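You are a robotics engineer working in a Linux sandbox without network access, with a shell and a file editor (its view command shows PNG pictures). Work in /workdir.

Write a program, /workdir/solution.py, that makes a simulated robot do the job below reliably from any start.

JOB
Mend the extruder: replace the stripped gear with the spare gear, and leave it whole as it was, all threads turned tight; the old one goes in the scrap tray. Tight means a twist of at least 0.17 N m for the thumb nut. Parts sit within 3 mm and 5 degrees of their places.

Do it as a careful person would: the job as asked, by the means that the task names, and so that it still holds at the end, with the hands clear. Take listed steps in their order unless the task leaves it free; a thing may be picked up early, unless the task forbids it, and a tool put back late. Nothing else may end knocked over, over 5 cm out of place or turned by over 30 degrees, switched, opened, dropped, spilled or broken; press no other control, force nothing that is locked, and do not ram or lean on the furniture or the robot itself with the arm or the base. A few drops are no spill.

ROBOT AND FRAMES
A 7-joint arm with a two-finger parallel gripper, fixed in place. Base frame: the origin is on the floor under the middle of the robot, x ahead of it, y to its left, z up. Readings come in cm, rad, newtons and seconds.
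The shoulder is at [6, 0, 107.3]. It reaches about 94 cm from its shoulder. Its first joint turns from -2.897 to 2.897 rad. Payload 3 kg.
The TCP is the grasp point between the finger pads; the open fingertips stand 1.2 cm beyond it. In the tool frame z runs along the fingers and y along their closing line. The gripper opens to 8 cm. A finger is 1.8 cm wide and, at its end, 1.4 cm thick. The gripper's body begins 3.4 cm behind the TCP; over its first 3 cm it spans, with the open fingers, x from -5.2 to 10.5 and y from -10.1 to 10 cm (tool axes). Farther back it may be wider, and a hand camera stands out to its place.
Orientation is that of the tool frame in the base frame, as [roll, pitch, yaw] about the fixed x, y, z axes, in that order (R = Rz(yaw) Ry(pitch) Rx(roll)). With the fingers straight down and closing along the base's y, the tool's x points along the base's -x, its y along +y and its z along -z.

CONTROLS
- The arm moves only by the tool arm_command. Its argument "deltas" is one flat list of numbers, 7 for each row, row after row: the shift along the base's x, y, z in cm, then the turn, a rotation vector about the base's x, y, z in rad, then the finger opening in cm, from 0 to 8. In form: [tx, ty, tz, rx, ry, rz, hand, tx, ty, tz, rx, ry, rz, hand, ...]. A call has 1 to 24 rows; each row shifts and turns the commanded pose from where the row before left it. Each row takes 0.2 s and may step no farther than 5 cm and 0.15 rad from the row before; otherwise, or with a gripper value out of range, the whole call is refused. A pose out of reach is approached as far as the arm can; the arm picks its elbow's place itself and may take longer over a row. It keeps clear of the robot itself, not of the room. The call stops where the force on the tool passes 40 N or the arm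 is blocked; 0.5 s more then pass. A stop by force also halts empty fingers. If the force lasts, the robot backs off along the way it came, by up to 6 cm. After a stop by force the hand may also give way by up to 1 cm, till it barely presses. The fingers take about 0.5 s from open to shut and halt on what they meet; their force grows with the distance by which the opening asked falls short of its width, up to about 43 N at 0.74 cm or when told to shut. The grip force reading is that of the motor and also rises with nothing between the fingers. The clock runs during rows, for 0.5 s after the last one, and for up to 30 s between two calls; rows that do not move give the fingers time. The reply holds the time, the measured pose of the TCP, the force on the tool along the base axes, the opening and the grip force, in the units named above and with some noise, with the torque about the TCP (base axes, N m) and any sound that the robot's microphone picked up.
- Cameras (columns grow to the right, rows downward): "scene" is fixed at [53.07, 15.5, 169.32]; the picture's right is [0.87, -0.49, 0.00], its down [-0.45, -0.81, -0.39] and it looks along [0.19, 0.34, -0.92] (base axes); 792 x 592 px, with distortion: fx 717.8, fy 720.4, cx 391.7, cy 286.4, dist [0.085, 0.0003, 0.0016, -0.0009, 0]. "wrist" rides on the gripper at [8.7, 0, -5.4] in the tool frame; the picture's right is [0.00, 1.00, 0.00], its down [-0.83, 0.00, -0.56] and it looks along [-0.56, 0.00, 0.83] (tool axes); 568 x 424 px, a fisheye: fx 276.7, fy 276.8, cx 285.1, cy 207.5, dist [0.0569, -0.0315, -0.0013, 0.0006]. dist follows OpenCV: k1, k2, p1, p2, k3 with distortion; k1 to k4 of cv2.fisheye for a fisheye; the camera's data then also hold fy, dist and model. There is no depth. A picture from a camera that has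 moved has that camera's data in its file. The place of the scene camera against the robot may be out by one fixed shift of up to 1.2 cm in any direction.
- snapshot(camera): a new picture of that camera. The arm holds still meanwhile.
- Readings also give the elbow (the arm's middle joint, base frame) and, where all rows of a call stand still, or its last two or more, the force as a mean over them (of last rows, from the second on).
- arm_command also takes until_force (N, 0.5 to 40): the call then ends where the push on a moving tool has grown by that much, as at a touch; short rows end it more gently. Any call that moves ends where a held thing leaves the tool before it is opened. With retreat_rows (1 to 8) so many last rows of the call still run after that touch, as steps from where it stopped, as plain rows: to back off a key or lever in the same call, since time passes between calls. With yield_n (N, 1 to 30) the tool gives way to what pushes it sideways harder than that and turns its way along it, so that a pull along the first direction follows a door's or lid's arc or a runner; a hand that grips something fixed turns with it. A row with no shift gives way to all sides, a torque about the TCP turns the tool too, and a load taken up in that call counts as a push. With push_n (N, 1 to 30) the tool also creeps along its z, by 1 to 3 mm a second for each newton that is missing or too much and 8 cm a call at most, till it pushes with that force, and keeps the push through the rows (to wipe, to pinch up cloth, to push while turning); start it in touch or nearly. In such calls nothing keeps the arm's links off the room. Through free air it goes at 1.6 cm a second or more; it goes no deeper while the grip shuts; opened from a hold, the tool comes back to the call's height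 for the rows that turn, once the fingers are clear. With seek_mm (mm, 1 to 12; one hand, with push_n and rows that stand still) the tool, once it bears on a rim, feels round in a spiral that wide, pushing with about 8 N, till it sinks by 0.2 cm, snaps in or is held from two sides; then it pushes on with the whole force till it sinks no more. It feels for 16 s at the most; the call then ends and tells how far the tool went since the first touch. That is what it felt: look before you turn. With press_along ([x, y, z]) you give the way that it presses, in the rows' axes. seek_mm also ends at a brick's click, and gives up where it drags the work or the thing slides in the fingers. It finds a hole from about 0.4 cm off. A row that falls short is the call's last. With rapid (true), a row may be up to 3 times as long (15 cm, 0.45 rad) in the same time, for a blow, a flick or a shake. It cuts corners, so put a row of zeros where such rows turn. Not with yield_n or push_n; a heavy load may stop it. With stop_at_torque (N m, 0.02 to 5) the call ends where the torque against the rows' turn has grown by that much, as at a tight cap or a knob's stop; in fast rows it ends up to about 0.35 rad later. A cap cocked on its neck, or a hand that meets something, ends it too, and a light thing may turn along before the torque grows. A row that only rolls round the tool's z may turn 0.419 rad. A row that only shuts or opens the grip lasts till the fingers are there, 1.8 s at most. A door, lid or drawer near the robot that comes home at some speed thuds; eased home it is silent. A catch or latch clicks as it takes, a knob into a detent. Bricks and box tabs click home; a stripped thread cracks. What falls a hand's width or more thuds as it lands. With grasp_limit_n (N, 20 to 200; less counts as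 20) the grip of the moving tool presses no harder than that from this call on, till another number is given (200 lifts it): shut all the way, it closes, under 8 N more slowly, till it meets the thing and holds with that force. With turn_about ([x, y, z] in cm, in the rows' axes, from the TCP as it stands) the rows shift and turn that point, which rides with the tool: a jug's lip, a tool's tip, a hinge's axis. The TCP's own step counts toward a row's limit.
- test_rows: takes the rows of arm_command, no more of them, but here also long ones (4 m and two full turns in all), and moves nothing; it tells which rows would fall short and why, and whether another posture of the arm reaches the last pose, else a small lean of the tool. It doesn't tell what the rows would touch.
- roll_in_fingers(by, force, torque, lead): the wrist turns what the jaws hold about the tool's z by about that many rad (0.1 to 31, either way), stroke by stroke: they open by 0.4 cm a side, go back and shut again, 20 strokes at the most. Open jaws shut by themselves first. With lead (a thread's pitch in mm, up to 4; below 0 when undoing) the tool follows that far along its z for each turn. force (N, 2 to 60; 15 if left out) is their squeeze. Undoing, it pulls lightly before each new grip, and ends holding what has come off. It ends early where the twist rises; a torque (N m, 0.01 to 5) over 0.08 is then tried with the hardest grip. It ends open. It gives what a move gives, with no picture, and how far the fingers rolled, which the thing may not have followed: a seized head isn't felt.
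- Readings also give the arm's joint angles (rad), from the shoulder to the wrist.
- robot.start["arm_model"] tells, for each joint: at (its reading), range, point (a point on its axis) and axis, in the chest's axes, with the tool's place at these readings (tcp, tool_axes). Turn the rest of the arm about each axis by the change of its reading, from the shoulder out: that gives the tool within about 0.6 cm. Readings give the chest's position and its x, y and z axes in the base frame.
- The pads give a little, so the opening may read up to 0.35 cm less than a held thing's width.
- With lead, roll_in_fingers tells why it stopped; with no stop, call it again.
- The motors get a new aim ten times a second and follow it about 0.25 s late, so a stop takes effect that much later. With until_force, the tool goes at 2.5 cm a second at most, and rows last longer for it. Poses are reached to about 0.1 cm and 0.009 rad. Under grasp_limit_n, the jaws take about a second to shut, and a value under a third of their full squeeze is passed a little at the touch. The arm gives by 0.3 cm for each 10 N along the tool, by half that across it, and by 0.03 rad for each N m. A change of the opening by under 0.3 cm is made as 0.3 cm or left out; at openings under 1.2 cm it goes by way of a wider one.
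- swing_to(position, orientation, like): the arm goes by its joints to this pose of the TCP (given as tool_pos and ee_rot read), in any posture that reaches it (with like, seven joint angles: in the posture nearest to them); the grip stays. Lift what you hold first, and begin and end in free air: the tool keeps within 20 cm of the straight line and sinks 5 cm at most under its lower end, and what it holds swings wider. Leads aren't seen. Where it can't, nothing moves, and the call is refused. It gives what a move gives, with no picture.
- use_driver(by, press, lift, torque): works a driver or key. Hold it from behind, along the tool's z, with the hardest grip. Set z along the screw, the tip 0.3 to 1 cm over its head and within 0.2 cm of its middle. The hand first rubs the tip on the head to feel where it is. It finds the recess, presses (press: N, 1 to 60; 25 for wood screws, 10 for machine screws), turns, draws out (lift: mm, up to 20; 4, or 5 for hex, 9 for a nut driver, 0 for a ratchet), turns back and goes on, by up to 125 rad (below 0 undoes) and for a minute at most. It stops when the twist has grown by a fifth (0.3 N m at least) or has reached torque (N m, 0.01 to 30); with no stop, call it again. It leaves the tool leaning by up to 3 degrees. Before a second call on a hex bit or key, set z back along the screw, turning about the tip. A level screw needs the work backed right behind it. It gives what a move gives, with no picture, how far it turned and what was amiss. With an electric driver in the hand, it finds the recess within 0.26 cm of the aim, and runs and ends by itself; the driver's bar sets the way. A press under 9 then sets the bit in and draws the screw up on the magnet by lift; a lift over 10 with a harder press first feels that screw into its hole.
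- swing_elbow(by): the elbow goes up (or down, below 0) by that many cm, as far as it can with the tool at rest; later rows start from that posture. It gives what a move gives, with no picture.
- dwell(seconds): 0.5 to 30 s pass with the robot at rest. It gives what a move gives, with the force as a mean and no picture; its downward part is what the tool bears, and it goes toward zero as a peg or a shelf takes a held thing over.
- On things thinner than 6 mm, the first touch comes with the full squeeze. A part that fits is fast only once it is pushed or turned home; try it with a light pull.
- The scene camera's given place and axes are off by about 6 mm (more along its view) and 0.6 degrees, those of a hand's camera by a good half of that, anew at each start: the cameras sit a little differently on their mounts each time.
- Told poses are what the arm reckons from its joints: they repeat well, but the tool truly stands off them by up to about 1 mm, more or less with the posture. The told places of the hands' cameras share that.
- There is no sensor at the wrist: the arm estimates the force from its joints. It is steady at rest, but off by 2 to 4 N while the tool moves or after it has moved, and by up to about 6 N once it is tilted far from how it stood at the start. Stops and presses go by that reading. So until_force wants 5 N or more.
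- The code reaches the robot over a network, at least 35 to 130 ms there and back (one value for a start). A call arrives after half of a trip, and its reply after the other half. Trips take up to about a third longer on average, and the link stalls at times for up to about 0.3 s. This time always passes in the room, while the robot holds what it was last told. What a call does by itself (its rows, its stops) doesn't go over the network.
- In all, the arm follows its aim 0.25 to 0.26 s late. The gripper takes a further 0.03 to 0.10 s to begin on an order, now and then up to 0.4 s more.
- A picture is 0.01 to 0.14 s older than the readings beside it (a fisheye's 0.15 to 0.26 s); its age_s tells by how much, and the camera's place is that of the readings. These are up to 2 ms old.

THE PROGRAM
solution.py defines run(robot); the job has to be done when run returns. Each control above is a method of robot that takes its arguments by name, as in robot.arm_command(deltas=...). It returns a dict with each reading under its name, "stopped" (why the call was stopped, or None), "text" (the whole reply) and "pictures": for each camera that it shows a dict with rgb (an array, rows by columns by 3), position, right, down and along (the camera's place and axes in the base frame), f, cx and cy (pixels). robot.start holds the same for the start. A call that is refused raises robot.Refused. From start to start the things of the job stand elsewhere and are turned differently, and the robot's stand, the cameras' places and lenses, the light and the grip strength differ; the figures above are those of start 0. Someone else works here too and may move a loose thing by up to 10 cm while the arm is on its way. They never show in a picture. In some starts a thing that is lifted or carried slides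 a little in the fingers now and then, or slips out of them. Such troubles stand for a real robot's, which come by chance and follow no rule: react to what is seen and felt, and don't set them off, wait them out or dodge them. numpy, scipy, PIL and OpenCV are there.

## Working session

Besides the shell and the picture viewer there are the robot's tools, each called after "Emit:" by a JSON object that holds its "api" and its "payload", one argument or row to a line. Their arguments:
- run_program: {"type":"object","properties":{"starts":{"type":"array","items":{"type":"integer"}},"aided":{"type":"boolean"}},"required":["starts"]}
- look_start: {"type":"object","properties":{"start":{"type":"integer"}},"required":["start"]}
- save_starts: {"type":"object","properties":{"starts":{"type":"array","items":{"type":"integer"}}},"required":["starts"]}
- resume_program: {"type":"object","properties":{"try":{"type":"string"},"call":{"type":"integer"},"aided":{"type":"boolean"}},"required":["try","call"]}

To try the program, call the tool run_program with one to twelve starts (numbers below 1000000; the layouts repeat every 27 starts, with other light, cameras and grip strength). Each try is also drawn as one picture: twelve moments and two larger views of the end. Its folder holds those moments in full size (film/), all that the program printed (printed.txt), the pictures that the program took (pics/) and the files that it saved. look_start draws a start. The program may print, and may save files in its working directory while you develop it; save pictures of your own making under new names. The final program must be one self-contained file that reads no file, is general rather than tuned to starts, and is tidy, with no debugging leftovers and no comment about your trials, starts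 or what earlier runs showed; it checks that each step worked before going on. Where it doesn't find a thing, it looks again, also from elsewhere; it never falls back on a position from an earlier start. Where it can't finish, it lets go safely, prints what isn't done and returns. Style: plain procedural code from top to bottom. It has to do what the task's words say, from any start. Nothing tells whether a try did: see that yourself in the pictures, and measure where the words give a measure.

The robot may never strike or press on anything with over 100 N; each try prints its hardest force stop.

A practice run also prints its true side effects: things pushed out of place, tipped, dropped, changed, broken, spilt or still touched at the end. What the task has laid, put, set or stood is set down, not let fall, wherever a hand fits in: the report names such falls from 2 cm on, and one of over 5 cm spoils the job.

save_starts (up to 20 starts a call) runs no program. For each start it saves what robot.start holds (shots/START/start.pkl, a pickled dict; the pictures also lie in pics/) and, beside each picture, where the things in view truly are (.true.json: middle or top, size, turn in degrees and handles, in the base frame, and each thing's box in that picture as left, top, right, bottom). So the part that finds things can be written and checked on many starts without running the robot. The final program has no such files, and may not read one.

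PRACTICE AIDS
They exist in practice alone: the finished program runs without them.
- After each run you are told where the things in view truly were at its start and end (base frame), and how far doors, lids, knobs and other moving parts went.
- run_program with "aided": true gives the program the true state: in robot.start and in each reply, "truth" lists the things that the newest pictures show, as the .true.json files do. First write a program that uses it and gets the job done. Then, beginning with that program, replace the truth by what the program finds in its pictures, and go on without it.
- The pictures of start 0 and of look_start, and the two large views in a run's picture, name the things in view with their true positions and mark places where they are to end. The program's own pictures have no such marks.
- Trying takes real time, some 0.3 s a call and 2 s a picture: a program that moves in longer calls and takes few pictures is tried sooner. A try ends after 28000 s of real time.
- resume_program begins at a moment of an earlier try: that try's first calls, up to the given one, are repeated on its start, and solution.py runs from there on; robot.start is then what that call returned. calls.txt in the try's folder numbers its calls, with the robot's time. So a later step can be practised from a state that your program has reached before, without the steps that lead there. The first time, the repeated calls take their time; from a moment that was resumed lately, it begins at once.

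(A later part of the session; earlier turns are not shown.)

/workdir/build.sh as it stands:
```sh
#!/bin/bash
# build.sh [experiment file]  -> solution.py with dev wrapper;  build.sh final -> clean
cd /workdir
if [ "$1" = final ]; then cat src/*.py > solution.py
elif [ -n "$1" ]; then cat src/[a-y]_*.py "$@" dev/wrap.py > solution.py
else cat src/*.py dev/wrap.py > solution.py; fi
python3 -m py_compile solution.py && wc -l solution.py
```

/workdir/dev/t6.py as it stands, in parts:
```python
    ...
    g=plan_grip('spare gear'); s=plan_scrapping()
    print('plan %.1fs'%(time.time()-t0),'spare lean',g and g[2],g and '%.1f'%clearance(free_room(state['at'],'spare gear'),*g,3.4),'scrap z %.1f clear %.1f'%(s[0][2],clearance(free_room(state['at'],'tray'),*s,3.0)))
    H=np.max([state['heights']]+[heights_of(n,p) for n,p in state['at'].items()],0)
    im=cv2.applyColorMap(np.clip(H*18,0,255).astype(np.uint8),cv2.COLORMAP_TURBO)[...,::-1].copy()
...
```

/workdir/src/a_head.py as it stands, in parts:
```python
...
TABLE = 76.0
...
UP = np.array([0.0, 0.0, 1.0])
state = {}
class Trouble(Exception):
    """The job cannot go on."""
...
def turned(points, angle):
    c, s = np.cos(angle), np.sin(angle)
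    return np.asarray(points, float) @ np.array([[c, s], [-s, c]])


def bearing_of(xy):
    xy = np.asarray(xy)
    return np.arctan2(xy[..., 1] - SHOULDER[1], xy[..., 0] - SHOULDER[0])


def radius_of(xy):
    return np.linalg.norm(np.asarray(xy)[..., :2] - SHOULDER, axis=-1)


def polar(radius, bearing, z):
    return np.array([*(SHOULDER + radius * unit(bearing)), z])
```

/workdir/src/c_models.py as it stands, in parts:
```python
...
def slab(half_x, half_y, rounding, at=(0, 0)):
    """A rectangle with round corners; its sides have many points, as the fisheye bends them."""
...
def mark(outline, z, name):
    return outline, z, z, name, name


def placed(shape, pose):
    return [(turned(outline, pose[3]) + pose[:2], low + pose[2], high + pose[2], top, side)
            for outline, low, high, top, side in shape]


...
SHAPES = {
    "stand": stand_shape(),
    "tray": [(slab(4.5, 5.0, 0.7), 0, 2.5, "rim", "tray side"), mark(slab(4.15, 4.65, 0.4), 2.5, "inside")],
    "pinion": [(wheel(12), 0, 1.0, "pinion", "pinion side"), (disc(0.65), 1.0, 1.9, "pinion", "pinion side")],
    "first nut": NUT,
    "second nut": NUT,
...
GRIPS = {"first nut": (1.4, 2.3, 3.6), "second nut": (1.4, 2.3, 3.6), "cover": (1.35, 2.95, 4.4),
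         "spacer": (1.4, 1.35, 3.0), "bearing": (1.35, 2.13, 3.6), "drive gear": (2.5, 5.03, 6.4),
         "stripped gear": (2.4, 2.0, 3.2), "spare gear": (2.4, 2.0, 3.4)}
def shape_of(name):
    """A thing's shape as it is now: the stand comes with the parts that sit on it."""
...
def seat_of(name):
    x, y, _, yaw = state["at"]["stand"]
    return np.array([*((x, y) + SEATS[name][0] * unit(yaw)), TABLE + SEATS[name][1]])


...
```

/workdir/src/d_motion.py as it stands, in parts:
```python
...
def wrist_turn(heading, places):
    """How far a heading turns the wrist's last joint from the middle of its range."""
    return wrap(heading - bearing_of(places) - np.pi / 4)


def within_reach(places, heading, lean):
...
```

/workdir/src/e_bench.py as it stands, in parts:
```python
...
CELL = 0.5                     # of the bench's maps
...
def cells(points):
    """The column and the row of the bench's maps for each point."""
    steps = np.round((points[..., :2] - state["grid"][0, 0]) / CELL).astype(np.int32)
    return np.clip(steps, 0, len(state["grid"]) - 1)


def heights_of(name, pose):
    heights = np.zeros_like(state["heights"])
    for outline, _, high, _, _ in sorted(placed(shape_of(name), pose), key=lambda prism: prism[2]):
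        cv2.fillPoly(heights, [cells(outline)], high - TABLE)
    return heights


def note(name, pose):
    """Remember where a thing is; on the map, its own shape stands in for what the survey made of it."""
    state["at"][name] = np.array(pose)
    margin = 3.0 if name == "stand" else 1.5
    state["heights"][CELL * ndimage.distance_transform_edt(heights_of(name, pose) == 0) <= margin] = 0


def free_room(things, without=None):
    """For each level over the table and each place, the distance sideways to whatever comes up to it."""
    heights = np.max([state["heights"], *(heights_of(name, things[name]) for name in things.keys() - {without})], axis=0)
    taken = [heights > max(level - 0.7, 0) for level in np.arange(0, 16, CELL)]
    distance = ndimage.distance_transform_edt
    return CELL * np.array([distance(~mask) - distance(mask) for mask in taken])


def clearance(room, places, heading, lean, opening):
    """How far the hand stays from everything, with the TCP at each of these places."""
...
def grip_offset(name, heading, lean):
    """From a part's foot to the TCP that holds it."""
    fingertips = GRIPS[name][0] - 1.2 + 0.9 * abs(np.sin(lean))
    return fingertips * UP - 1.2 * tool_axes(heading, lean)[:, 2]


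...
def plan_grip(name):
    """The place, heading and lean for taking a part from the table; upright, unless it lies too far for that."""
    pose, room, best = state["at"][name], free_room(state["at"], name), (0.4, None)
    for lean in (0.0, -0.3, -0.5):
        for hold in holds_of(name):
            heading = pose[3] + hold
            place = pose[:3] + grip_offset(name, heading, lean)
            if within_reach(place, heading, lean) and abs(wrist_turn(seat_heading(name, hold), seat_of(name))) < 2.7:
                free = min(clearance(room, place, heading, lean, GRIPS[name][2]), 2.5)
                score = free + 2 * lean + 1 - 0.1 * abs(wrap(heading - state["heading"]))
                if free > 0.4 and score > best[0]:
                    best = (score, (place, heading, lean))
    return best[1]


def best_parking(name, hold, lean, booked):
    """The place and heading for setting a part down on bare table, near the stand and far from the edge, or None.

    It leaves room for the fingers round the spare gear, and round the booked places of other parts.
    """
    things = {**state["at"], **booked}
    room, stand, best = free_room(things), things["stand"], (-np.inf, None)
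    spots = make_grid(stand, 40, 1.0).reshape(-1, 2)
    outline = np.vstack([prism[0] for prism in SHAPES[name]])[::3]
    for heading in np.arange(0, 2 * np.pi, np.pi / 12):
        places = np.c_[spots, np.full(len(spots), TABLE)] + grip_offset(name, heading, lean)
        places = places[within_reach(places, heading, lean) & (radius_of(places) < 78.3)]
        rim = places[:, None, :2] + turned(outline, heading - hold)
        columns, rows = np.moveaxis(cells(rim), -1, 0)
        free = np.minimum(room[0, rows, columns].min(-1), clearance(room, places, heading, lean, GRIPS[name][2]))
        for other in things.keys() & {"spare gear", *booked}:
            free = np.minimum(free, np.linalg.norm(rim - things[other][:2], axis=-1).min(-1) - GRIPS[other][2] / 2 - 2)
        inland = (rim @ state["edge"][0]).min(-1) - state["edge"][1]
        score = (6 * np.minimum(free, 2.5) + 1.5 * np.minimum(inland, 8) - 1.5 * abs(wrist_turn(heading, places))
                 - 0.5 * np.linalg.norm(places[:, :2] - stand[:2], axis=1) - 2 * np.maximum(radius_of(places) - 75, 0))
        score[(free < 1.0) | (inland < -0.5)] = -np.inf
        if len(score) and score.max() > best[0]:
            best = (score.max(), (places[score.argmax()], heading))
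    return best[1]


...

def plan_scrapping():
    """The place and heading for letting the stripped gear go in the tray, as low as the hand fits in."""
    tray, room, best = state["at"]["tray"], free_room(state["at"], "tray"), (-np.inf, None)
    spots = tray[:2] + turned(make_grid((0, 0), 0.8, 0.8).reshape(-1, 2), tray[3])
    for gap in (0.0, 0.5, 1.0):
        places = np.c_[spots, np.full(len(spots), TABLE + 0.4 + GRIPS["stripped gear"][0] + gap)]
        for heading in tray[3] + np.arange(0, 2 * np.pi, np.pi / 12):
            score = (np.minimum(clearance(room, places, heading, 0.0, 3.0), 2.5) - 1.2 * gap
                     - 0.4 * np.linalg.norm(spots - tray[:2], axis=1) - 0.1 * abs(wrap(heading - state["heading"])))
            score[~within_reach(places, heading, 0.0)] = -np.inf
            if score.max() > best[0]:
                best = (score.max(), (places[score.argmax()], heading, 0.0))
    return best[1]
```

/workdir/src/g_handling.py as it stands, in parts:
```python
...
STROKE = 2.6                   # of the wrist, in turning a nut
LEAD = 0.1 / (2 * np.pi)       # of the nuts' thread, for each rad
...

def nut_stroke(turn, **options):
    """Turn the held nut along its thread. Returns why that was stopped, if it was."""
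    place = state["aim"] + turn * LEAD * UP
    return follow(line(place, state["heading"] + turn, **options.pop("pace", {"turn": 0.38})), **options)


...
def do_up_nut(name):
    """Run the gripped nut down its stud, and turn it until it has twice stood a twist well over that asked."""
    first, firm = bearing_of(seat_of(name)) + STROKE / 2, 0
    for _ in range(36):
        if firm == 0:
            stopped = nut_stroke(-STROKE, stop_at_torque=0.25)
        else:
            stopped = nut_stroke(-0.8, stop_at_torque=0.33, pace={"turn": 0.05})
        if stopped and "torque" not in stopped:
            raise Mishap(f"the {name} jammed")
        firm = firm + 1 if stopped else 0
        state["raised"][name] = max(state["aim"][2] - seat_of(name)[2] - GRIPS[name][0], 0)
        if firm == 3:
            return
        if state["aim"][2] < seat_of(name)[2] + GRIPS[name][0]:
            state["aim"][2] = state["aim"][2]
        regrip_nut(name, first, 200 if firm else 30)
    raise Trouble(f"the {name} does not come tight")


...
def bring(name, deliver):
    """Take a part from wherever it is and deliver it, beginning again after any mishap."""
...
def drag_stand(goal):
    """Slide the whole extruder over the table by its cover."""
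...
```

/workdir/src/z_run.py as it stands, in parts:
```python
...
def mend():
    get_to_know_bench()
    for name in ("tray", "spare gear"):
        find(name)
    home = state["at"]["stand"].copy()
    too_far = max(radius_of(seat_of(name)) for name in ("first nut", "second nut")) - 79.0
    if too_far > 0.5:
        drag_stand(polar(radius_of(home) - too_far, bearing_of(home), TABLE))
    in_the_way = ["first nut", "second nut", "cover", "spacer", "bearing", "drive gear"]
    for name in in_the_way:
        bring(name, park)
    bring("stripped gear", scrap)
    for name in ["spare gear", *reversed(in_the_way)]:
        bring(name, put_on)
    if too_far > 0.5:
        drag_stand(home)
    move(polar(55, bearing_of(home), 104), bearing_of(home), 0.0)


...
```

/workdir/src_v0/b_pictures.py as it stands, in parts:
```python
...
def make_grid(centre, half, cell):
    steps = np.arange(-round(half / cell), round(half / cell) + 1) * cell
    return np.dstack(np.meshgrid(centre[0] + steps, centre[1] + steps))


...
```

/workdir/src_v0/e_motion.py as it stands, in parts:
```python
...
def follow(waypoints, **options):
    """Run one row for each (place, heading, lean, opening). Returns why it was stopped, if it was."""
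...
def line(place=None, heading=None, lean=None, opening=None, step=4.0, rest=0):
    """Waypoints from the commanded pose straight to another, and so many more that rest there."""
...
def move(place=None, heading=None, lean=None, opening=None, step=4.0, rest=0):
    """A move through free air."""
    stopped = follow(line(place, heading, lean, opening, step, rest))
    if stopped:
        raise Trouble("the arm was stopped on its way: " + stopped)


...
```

View /tmp/m.jpg

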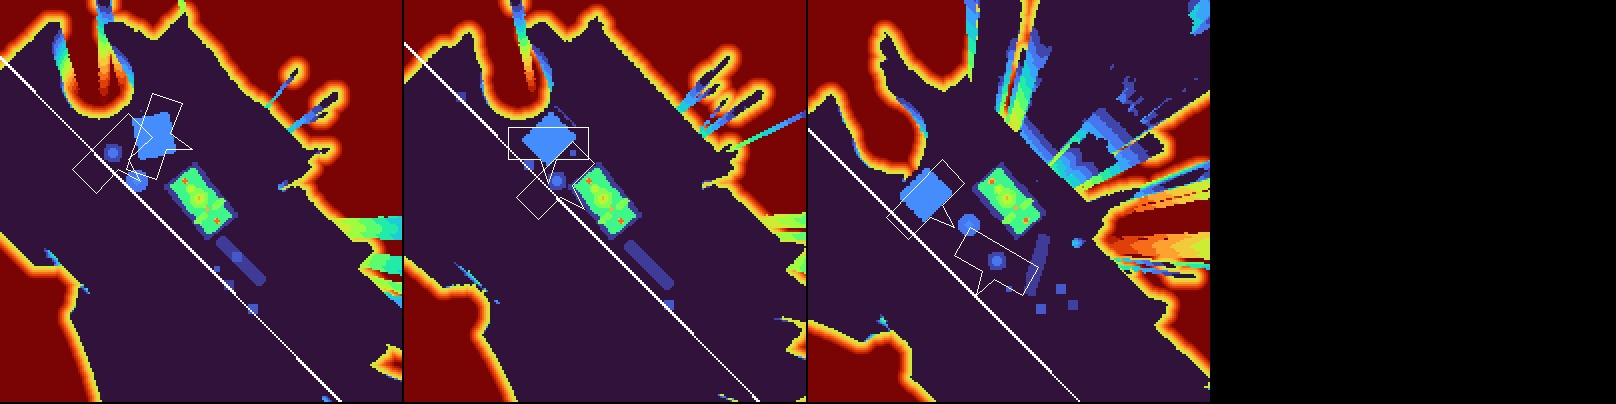

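```bash
cd /workdir && python3 - <<'E'
p='/workdir/src/e_bench.py'; s=open(p).read()
a=s.index('def best_parking'); b=s.index('def plan_scrapping')
s=s[:a]+'''def best_parking(name, hold, lean, booked, thrifty):
    """The place and heading for setting a part down on bare table, or None.

    It is near the stand and far from the edge and from other things; to be thrifty, it is at the end of the reach.
    """
    room, stand, best = free_room(booked=booked), state["at"]["stand"], (-np.inf, None)
    spots = make_grid(stand, 40, 1.0).reshape(-1, 2)
    outline = np.vstack([prism[0] for prism in SHAPES[name]])
    outline = outline[::1 + len(outline) // 80]
    for heading in np.arange(0, 2 * np.pi, np.pi / 12):
        places = np.c_[spots, np.full(len(spots), TABLE)] + grip_offset(name, heading, lean)
        places = places[within_reach(places, heading, lean) & (radius_of(places) < 78.5 + 1.2 * np.sin(lean))]
        rim = places[:, None, :2] + turned(outline, heading - hold)
        columns, rows = np.moveaxis(cells(rim), -1, 0)
        free = np.minimum(room[0, rows, columns].min(-1), clearance(room, places, heading, lean, GRIPS[name][2]))
        inland = (rim @ state["edge"][0]).min(-1) - state["edge"][1]
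        score = (6 * np.minimum(free, 2.5) + 1.5 * np.minimum(inland, 8) - 1.5 * abs(wrist_turn(heading, places))
                 - 0.5 * np.linalg.norm(places[:, :2] - stand[:2], axis=1) - 2 * np.maximum(radius_of(places) - 75, 0))
        if thrifty:
            score = 0.1 * score + radius_of(rim).mean(-1) - 2 * free
        score[(free < 1.0) | (inland < -0.5)] = -np.inf
        if len(score) and score.max() > best[0]:
            best = (score.max(), (places[score.argmax()], heading))
    return best[1]


def plan_parking(name, hold, lean):
    """Where to set the held part down, so that there is room for the spare's grip and for the parts yet to come off."""
    fingers = [mark(slab(0.9, 4.6, 0.1), 0.1, "fingers")]
    spare = "spare gear" in state["at"] and plan_grip("spare gear")
    by_size = ("cover", "drive gear", "spare gear", "stripped gear", "first nut", "second nut", "bearing", "spacer")
    to_come = state["fitted"].keys() - {"stripped gear"} if "stripped gear" in state["fitted"] else ()
    for thrifty, others in ((False, to_come), (True, to_come), (True, ())):
        booked, plans = [placed(fingers, (*spare[0][:2], TABLE, spare[1]))] if spare and others else [], {}
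        for part in by_size:
            if part == name or part in others:
                plans[part] = best_parking(part, *((hold, lean) if part == name else (0.0, 0.0)), booked, thrifty)
                if plans[part] is None:
                    break
                booked.append(placed(SHAPES[part] + fingers, (*plans[part][0][:2], TABLE, plans[part][1])))
        else:
            return plans[name]
    raise Trouble(f"there is no room on the table for the {name}")


'''+s[b:]
s=s.replace('''def free_room(things, without=None):''','''def free_room(without=None, booked=()):''')
s=s.replace('''    heights = np.max([state["heights"], *(heights_of(name, things[name]) for name in things.keys() - {without})], axis=0)
''','''    shapes = [placed(shape_of(name), pose) for name, pose in state["at"].items() if name != without]
    heights = np.max([state["heights"], *map(heights_of, [*shapes, *booked])], axis=0)
''')
s=s.replace('''def heights_of(name, pose):
    heights = np.zeros_like(state["heights"])
    for outline, _, high, _, _ in sorted(placed(shape_of(name), pose), key=lambda prism: prism[2]):''','''def heights_of(shape):
    heights = np.zeros_like(state["heights"])
    for outline, _, high, _, _ in sorted(shape, key=lambda prism: prism[2]):''')
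s=s.replace('''    margin = 3.0 if name == "stand" else 1.5
    state["heights"][CELL * ndimage.distance_transform_edt(heights_of(name, pose) == 0) <= margin] = 0
''','''    distance = CELL * ndimage.distance_transform_edt(heights_of(placed(shape_of(name), pose)) == 0)
    state["heights"][distance <= (3.0 if name == "stand" else 1.5)] = 0
''')
s=s.replace('free_room(state["at"], ','free_room(')
open(p,'w').write(s)
s=open('dev/t6.py').read()
s=s.replace("free_room(state['at'],'","free_room('").replace("heights_of(n,p)","heights_of(placed(shape_of(n),p))")
open('dev/t6.py','w').write(s)
E
cd dev; python3 t6.py 010_start{0,17,23} 011_start4 | cut -c1-200 | tail -7
```

```text
010_start0 spare gear [-0.3 -0.2] 010_start0 tray [0.5 0.1] map 2.0s plan 10.3s spare lean 0.0 2.1 scrap z 78.8 clear 2.5
010_start17 spare gear [ 0.5 -0.1] 010_start17 tray [0.7 0.1] map 1.8s there is no room on the table for the cover
plan 9.8s spare lean 0.0 1.6 scrap z 78.8 clear 2.0
010_start23 spare gear [ 0.  -0.1] 010_start23 tray [ 0. -0.] map 1.6s plan 9.3s spare lean 0.0 3.5 scrap z 78.8 clear 2.1
011_start4 spare gear [0.2 0.3] 011_start4 tray [0.3 0.5] map 1.9s plan 7.3s spare lean 0.0 2.1 scrap z 78.8 clear 2.2
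```

View /tmp/m.jpg

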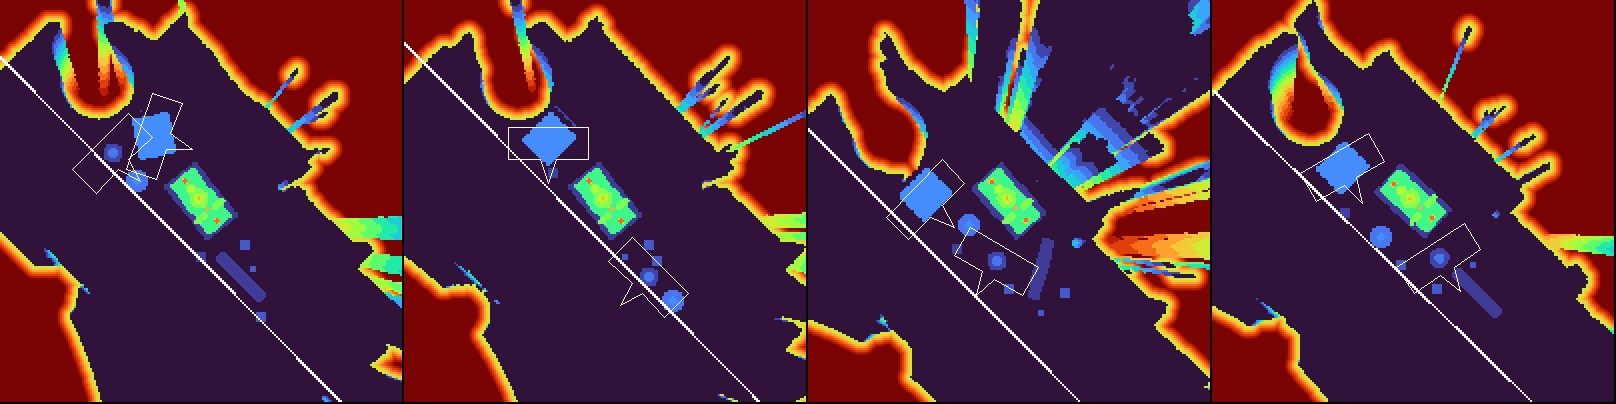

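```bash
cd /workdir && python3 - <<'E'
p='/workdir/src/e_bench.py'; s=open(p).read()
s=s.replace('''        inland = (rim @ state["edge"][0]).min(-1) - state["edge"][1]
''','''        inland = ((rim + places[:, None, :2]) / 2 @ state["edge"][0]).min(-1) - state["edge"][1]
''').replace("(inland < -0.5)","(inland < 0)").replace("1.5 * np.minimum(inland, 8)","1.5 * np.minimum(inland, 9)")
open(p,'w').write(s)
E
cd dev; python3 t6.py 010_start{0,17,23} 011_start4 | cut -c1-200 | tail -7
```

```text
010_start0 spare gear [-0.3 -0.2] 010_start0 tray [0.5 0.1] map 1.9s plan 13.1s spare lean 0.0 3.6 scrap z 78.8 clear 2.5
010_start17 spare gear [ 0.5 -0.1] 010_start17 tray [0.7 0.1] map 1.8s plan 10.0s spare lean 0.0 1.0 scrap z 78.8 clear 2.0
010_start23 spare gear [ 0.  -0.1] 010_start23 tray [ 0. -0.] map 1.4s plan 8.5s spare lean 0.0 3.5 scrap z 78.8 clear 2.1
011_start4 spare gear [0.2 0.3] 011_start4 tray [0.3 0.5] map 1.7s plan 7.1s spare lean 0.0 2.1 scrap z 78.8 clear 2.2
```

View /tmp/m.jpg

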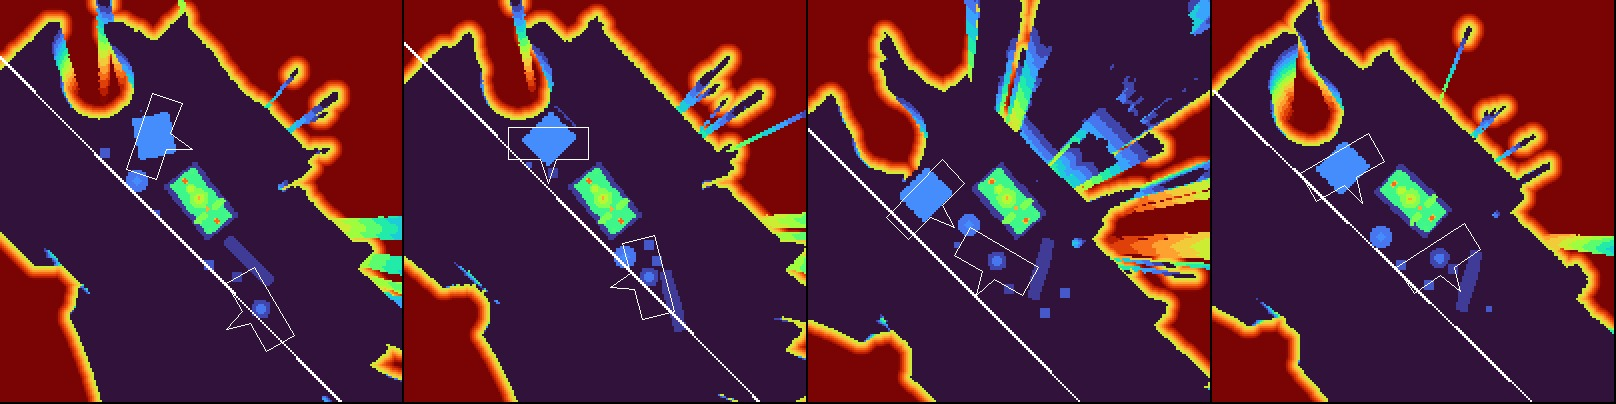

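```bash
cd /workdir && python3 - <<'E'
p='/workdir/src/g_handling.py'; s=open(p).read()
s=s.replace('''        if state["aim"][2] < seat_of(name)[2] + GRIPS[name][0]:
            state["aim"][2] = state["aim"][2]
''','')
s=s.replace('''def nut_stroke(turn, **options):
    """Turn the held nut along its thread. Returns why that was stopped, if it was."""
    place = state["aim"] + turn * LEAD * UP
    return follow(line(place, state["heading"] + turn, **options.pop("pace", {"turn": 0.38})), **options)
''','''def nut_stroke(angle, turn=0.38, **options):
    """Turn the gripped nut along its thread. Returns why that was stopped, if it was."""
    return follow(line(state["aim"] + angle * LEAD * UP, state["heading"] + angle, turn=turn), **options)
''').replace('nut_stroke(-0.8, stop_at_torque=0.33, pace={"turn": 0.05})','nut_stroke(-0.8, 0.05, stop_at_torque=0.33)')
s=s.replace('''    first, firm = bearing_of(seat_of(name)) + STROKE / 2, 0
''','''    first, firm = state["heading"], 0
    move(state["aim"] - 0.08 * UP)
''')
open(p,'w').write(s)
p='/workdir/src/z_run.py'; s=open(p).read()
s=s.replace('''    if too_far > 0.5:
        drag_stand(polar(radius_of(home) - too_far, bearing_of(home), TABLE))
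''','''    working_place = polar(radius_of(home) - too_far, bearing_of(home), TABLE) if too_far > 0.5 else home[:3]
    state["at"]["stand"][:3] = working_place
    plan = plan_grip("spare gear")
    state["at"]["stand"][:3] = home[:3]
    if plan is None or plan[2]:
        bring("spare gear", park)
    if too_far > 0.5:
        drag_stand(working_place)
''')
open(p,'w').write(s)
E
./build.sh
```

```text
1189 solution.py
```

Emit:
{"api": "run_program", "payload": {
  "starts": [1,7,17],
  "aided": true
}}

```text
start 1: the program ran to its end; ended at 1152 s after 715 calls; force stops 0; side effects: none; picture: runs/012_start1/film.png
truly, at the start (base frame, cm): extruder stand middle [50.6, 49.6, 81.5], turned -23.0 degrees; motor pinion middle [47.1, 51.1, 82.5], turned -23.0 degrees; spare gear middle [62.1, 24.0, 77.0], turned 65.0 degrees; drive gear middle [53.0, 48.6, 82.8], turned -23.0 degrees; gear cover middle [50.6, 49.6, 85.5], turned -23.0 degrees; thumb nut middle [44.8, 52.2, 86.6], turned -23.0 degrees; thumb nut middle [56.5, 47.1, 86.6], turned -23.0 degrees; stripped gear middle [49.9, 49.9, 82.6], turned -23.0 degrees; scrap tray top [32.5, 59.4, 76.4], turned -45.0 degrees; scrap tray middle [32.5, 59.4, 77.2], turned -45.0 degrees; orange filament spool middle [24.0, 73.5, 79.1], turned -30.0 degrees
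truly, at the end (base frame, cm): extruder stand middle [50.8, 49.5, 81.5], turned -23.0 degrees; motor pinion middle [47.3, 51.0, 82.5], turned -22.0 degrees; spare gear middle [50.1, 49.8, 82.6], turned -176.0 degrees; drive gear middle [53.2, 48.5, 82.8], turned -22.0 degrees; gear cover middle [50.8, 49.5, 85.5], turned -22.0 degrees; thumb nut middle [44.9, 52.0, 86.6], turned -176.0 degrees; thumb nut middle [56.7, 47.0, 86.6], turned 7.0 degrees; stripped gear middle [32.5, 59.3, 77.4], turned -45.0 degrees; scrap tray top [32.5, 59.4, 76.4], turned -45.0 degrees; scrap tray middle [32.5, 59.4, 77.2], turned -45.0 degrees; tangled failed print middle [69.7, 47.0, 76.7], turned -45.0 degrees; bed up button middle [76.9, 49.2, 81.2], slid to -0.0 (shut 0.0, open 0.2); bed down button middle [79.2, 47.0, 81.2], slid to -0.0 (shut 0.0, open 0.2); extruder leaflet middle [64.3, 74.4, 89.3], turned -41.0 degrees
truly, parts that move: kitchen scale tare button slides from 0 (shut) to 2 (open) mm: -0 at the start, -0 to -0 on the way, -0 at the end; bed down button slides from 0 (shut) to 2 (open) mm: -0 at the start, -0 to -0 on the way, -0 at the end; bed up button slides from 0 (shut) to 2 (open) mm: -0 at the start, -0 to -0 on the way, -0 at the end; motors free button slides from 0 (shut) to 2 (open) mm: -0 at the start, -0 to -0 on the way, -0 at the end; fan dial turns from -60 (shut) to 60 (open) degrees: -60 at the start, -60 to -60 on the way, -60 at the end; stop button slides from 0 (shut) to 2 (open) mm: -0 at the start, -0 to -0 on the way, -0 at the end; file dial turns from -30 (shut) to 30 (open) degrees: -30 at the start, -30 to -30 on the way, -30 at the end; home button slides from 0 (shut) to 2 (open) mm: -0 at the start, -0 to -0 on the way, -0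 at the end
The extruder is mended.
real 2696 cpu 60 sim 1152 calls 716

start 7: the program ran to its end; ended at 345 s after 195 calls; force stops 0; side effects: none; picture: runs/012_start7/film.png
truly, at the start (base frame, cm): extruder stand middle [52.6, 41.2, 81.5], turned -28.0 degrees; motor pinion middle [49.2, 42.9, 82.5], turned -28.0 degrees; spare gear middle [68.7, 37.6, 77.0], turned 31.0 degrees; drive gear middle [54.8, 40.0, 82.8], turned -28.0 degrees; gear cover middle [52.6, 41.2, 85.5], turned -28.0 degrees; thumb nut middle [46.9, 44.2, 86.6], turned -28.0 degrees; thumb nut middle [58.2, 38.2, 86.6], turned -28.0 degrees; stripped gear middle [51.9, 41.5, 82.6], turned -28.0 degrees; scrap tray top [39.6, 52.3, 76.4], turned -45.0 degrees; scrap tray middle [39.6, 52.3, 77.2], turned -45.0 degrees; orange filament spool middle [31.1, 66.5, 79.1], turned -30.0 degrees
truly, at the end (base frame, cm): extruder stand middle [52.5, 41.1, 81.5], turned -28.0 degrees; spare gear middle [68.7, 37.6, 77.0], turned 31.0 degrees; drive gear middle [54.8, 40.0, 82.8], turned -28.0 degrees; gear cover middle [52.5, 41.1, 85.5], turned -28.0 degrees; thumb nut middle [66.7, 49.3, 76.7], turned 87.0 degrees; tangled failed print middle [76.7, 40.0, 76.7], turned -45.0 degrees; bed up button middle [84.0, 42.1, 81.2], slid to -0.0 (shut 0.0, open 0.2); extruder leaflet middle [72.9, 69.4, 89.3], turned -44.0 degrees; home button middle [87.3, 45.4, 81.2], slid to -0.0 (shut 0.0, open 0.2); bed down button middle [86.2, 39.9, 81.2], slid to -0.0 (shut 0.0, open 0.2); heat button middle [89.5, 43.2, 81.2], slid to -0.0 (shut 0.0, open 0.2); motors free button middle [88.5, 37.7, 81.2], slid to -0.0 (shut 0.0, open 0.2); feed button middle [91.7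, 40.9, 81.2], slid to -0.0 (shut 0.0, open 0.2); stop button middle [90.7, 35.5, 81.2], slid to -0.0 (shut 0.0, open 0.2); scrap tray middle [39.6, 52.3, 77.2], turned -45.0 degrees; print button middle [93.9, 38.7, 81.2], slid to -0.0 (shut 0.0, open 0.2)
truly, parts that move: kitchen scale tare button slides from 0 (shut) to 2 (open) mm: -0 at the start, -0 to -0 on the way, -0 at the end; bed up button slides from 0 (shut) to 2 (open) mm: -0 at the start, -0 to -0 on the way, -0 at the end; bed down button slides from 0 (shut) to 2 (open) mm: -0 at the start, -0 to -0 on the way, -0 at the end; motors free button slides from 0 (shut) to 2 (open) mm: -0 at the start, -0 to -0 on the way, -0 at the end; stop button slides from 0 (shut) to 2 (open) mm: -0 at the start, -0 to -0 on the way, -0 at the end; fan dial turns from -60 (shut) to 60 (open) degrees: -60 at the start, -60 to -60 on the way, -60 at the end; file dial turns from -30 (shut) to 30 (open) degrees: -30 at the start, -30 to -30 on the way, -30 at the end; home button slides from 0 (shut) to 2 (open) mm: -0 at the start, -0 to -0 on the way, -0 at the end
Trying again: the first nut slipped from the fingers.
Trying again: the first nut is not where it was.
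Trying again: the first nut is not where it was.
Trying again: the first nut is not where it was.
Trying again: the first nut is not where it was.
Trying again: the first nut is not where it was.
The job is not done: the first nut could not be brought to its place.
real 802 cpu 33 sim 345 calls 196

start 17: the program ran to its end; ended at 373 s after 168 calls; force stops 0; side effects: none; picture: runs/012_start17/film.png
truly, at the start (base frame, cm): extruder stand middle [64.1, 47.4, 81.5], turned -51.0 degrees; motor pinion middle [61.7, 50.4, 82.5], turned -51.0 degrees; spare gear middle [80.0, 43.1, 77.0], turned 6.0 degrees; drive gear middle [65.7, 45.4, 82.8], turned -51.0 degrees; axle spacer middle [63.6, 48.0, 84.3], turned -51.0 degrees; thrust bearing middle [65.7, 45.4, 84.5], turned -51.0 degrees; gear cover middle [64.1, 47.4, 85.5], turned -51.0 degrees; thumb nut middle [60.1, 52.4, 86.6], turned -51.0 degrees; thumb nut middle [68.1, 42.4, 86.6], turned -51.0 degrees; stripped gear middle [63.6, 48.0, 82.6], turned -51.0 degrees; scrap tray top [50.2, 62.9, 76.4], turned -45.0 degrees
truly, at the end (base frame, cm): extruder stand middle [64.1, 47.4, 81.5], turned -51.0 degrees; spare gear middle [80.0, 43.1, 77.0], turned 6.0 degrees; drive gear middle [65.7, 45.4, 82.8], turned -51.0 degrees; gear cover middle [64.1, 47.4, 85.5], turned -51.0 degrees; thumb nut middle [60.1, 52.4, 86.6], turned -51.0 degrees; thumb nut middle [68.1, 42.4, 86.6], turned -51.0 degrees; stripped gear middle [63.6, 48.0, 82.6], turned -51.0 degrees; scrap tray top [50.2, 62.9, 76.4], turned -45.0 degrees; scrap tray middle [50.2, 62.9, 77.2], turned -45.0 degrees; tangled failed print middle [87.3, 50.6, 76.7], turned -45.0 degrees; bed up button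 middle [94.6, 52.8, 81.2], slid to -0.0 (shut 0.0, open 0.2); bed down button middle [96.8, 50.5, 81.2], slid to -0.0 (shut 0.0, open 0.2); motors free button middle [99.1, 48.3, 81.2], slid to -0.0 (shut 0.0, open 0.2); home button middle [97.9, 56.0, 81.2], slid to -0.0 (shut 0.0, open 0.2); heat button middle [100.1, 53.8, 81.2], slid to -0.0 (shut 0.0, open 0.2); orange filament spool middle [41.7, 77.1, 79.1], turned -30.0 degrees
truly, parts that move: bed up button slides from 0 (shut) to 2 (open) mm: -0 at the start, -0 to -0 on the way, -0 at the end; bed down button slides from 0 (shut) to 2 (open) mm: -0 at the start, -0 to -0 on the way, -0 at the end; motors free button slides from 0 (shut) to 2 (open) mm: -0 at the start, -0 to -0 on the way, -0 at the end; home button slides from 0 (shut) to 2 (open) mm: -0 at the start, -0 to -0 on the way, -0 at the end; heat button slides from 0 (shut) to 2 (open) mm: -0 at the start, -0 to -0 on the way, -0 at the end
The job is not done: the extruder was not found.
real 593 cpu 171 sim 373 calls 169
```

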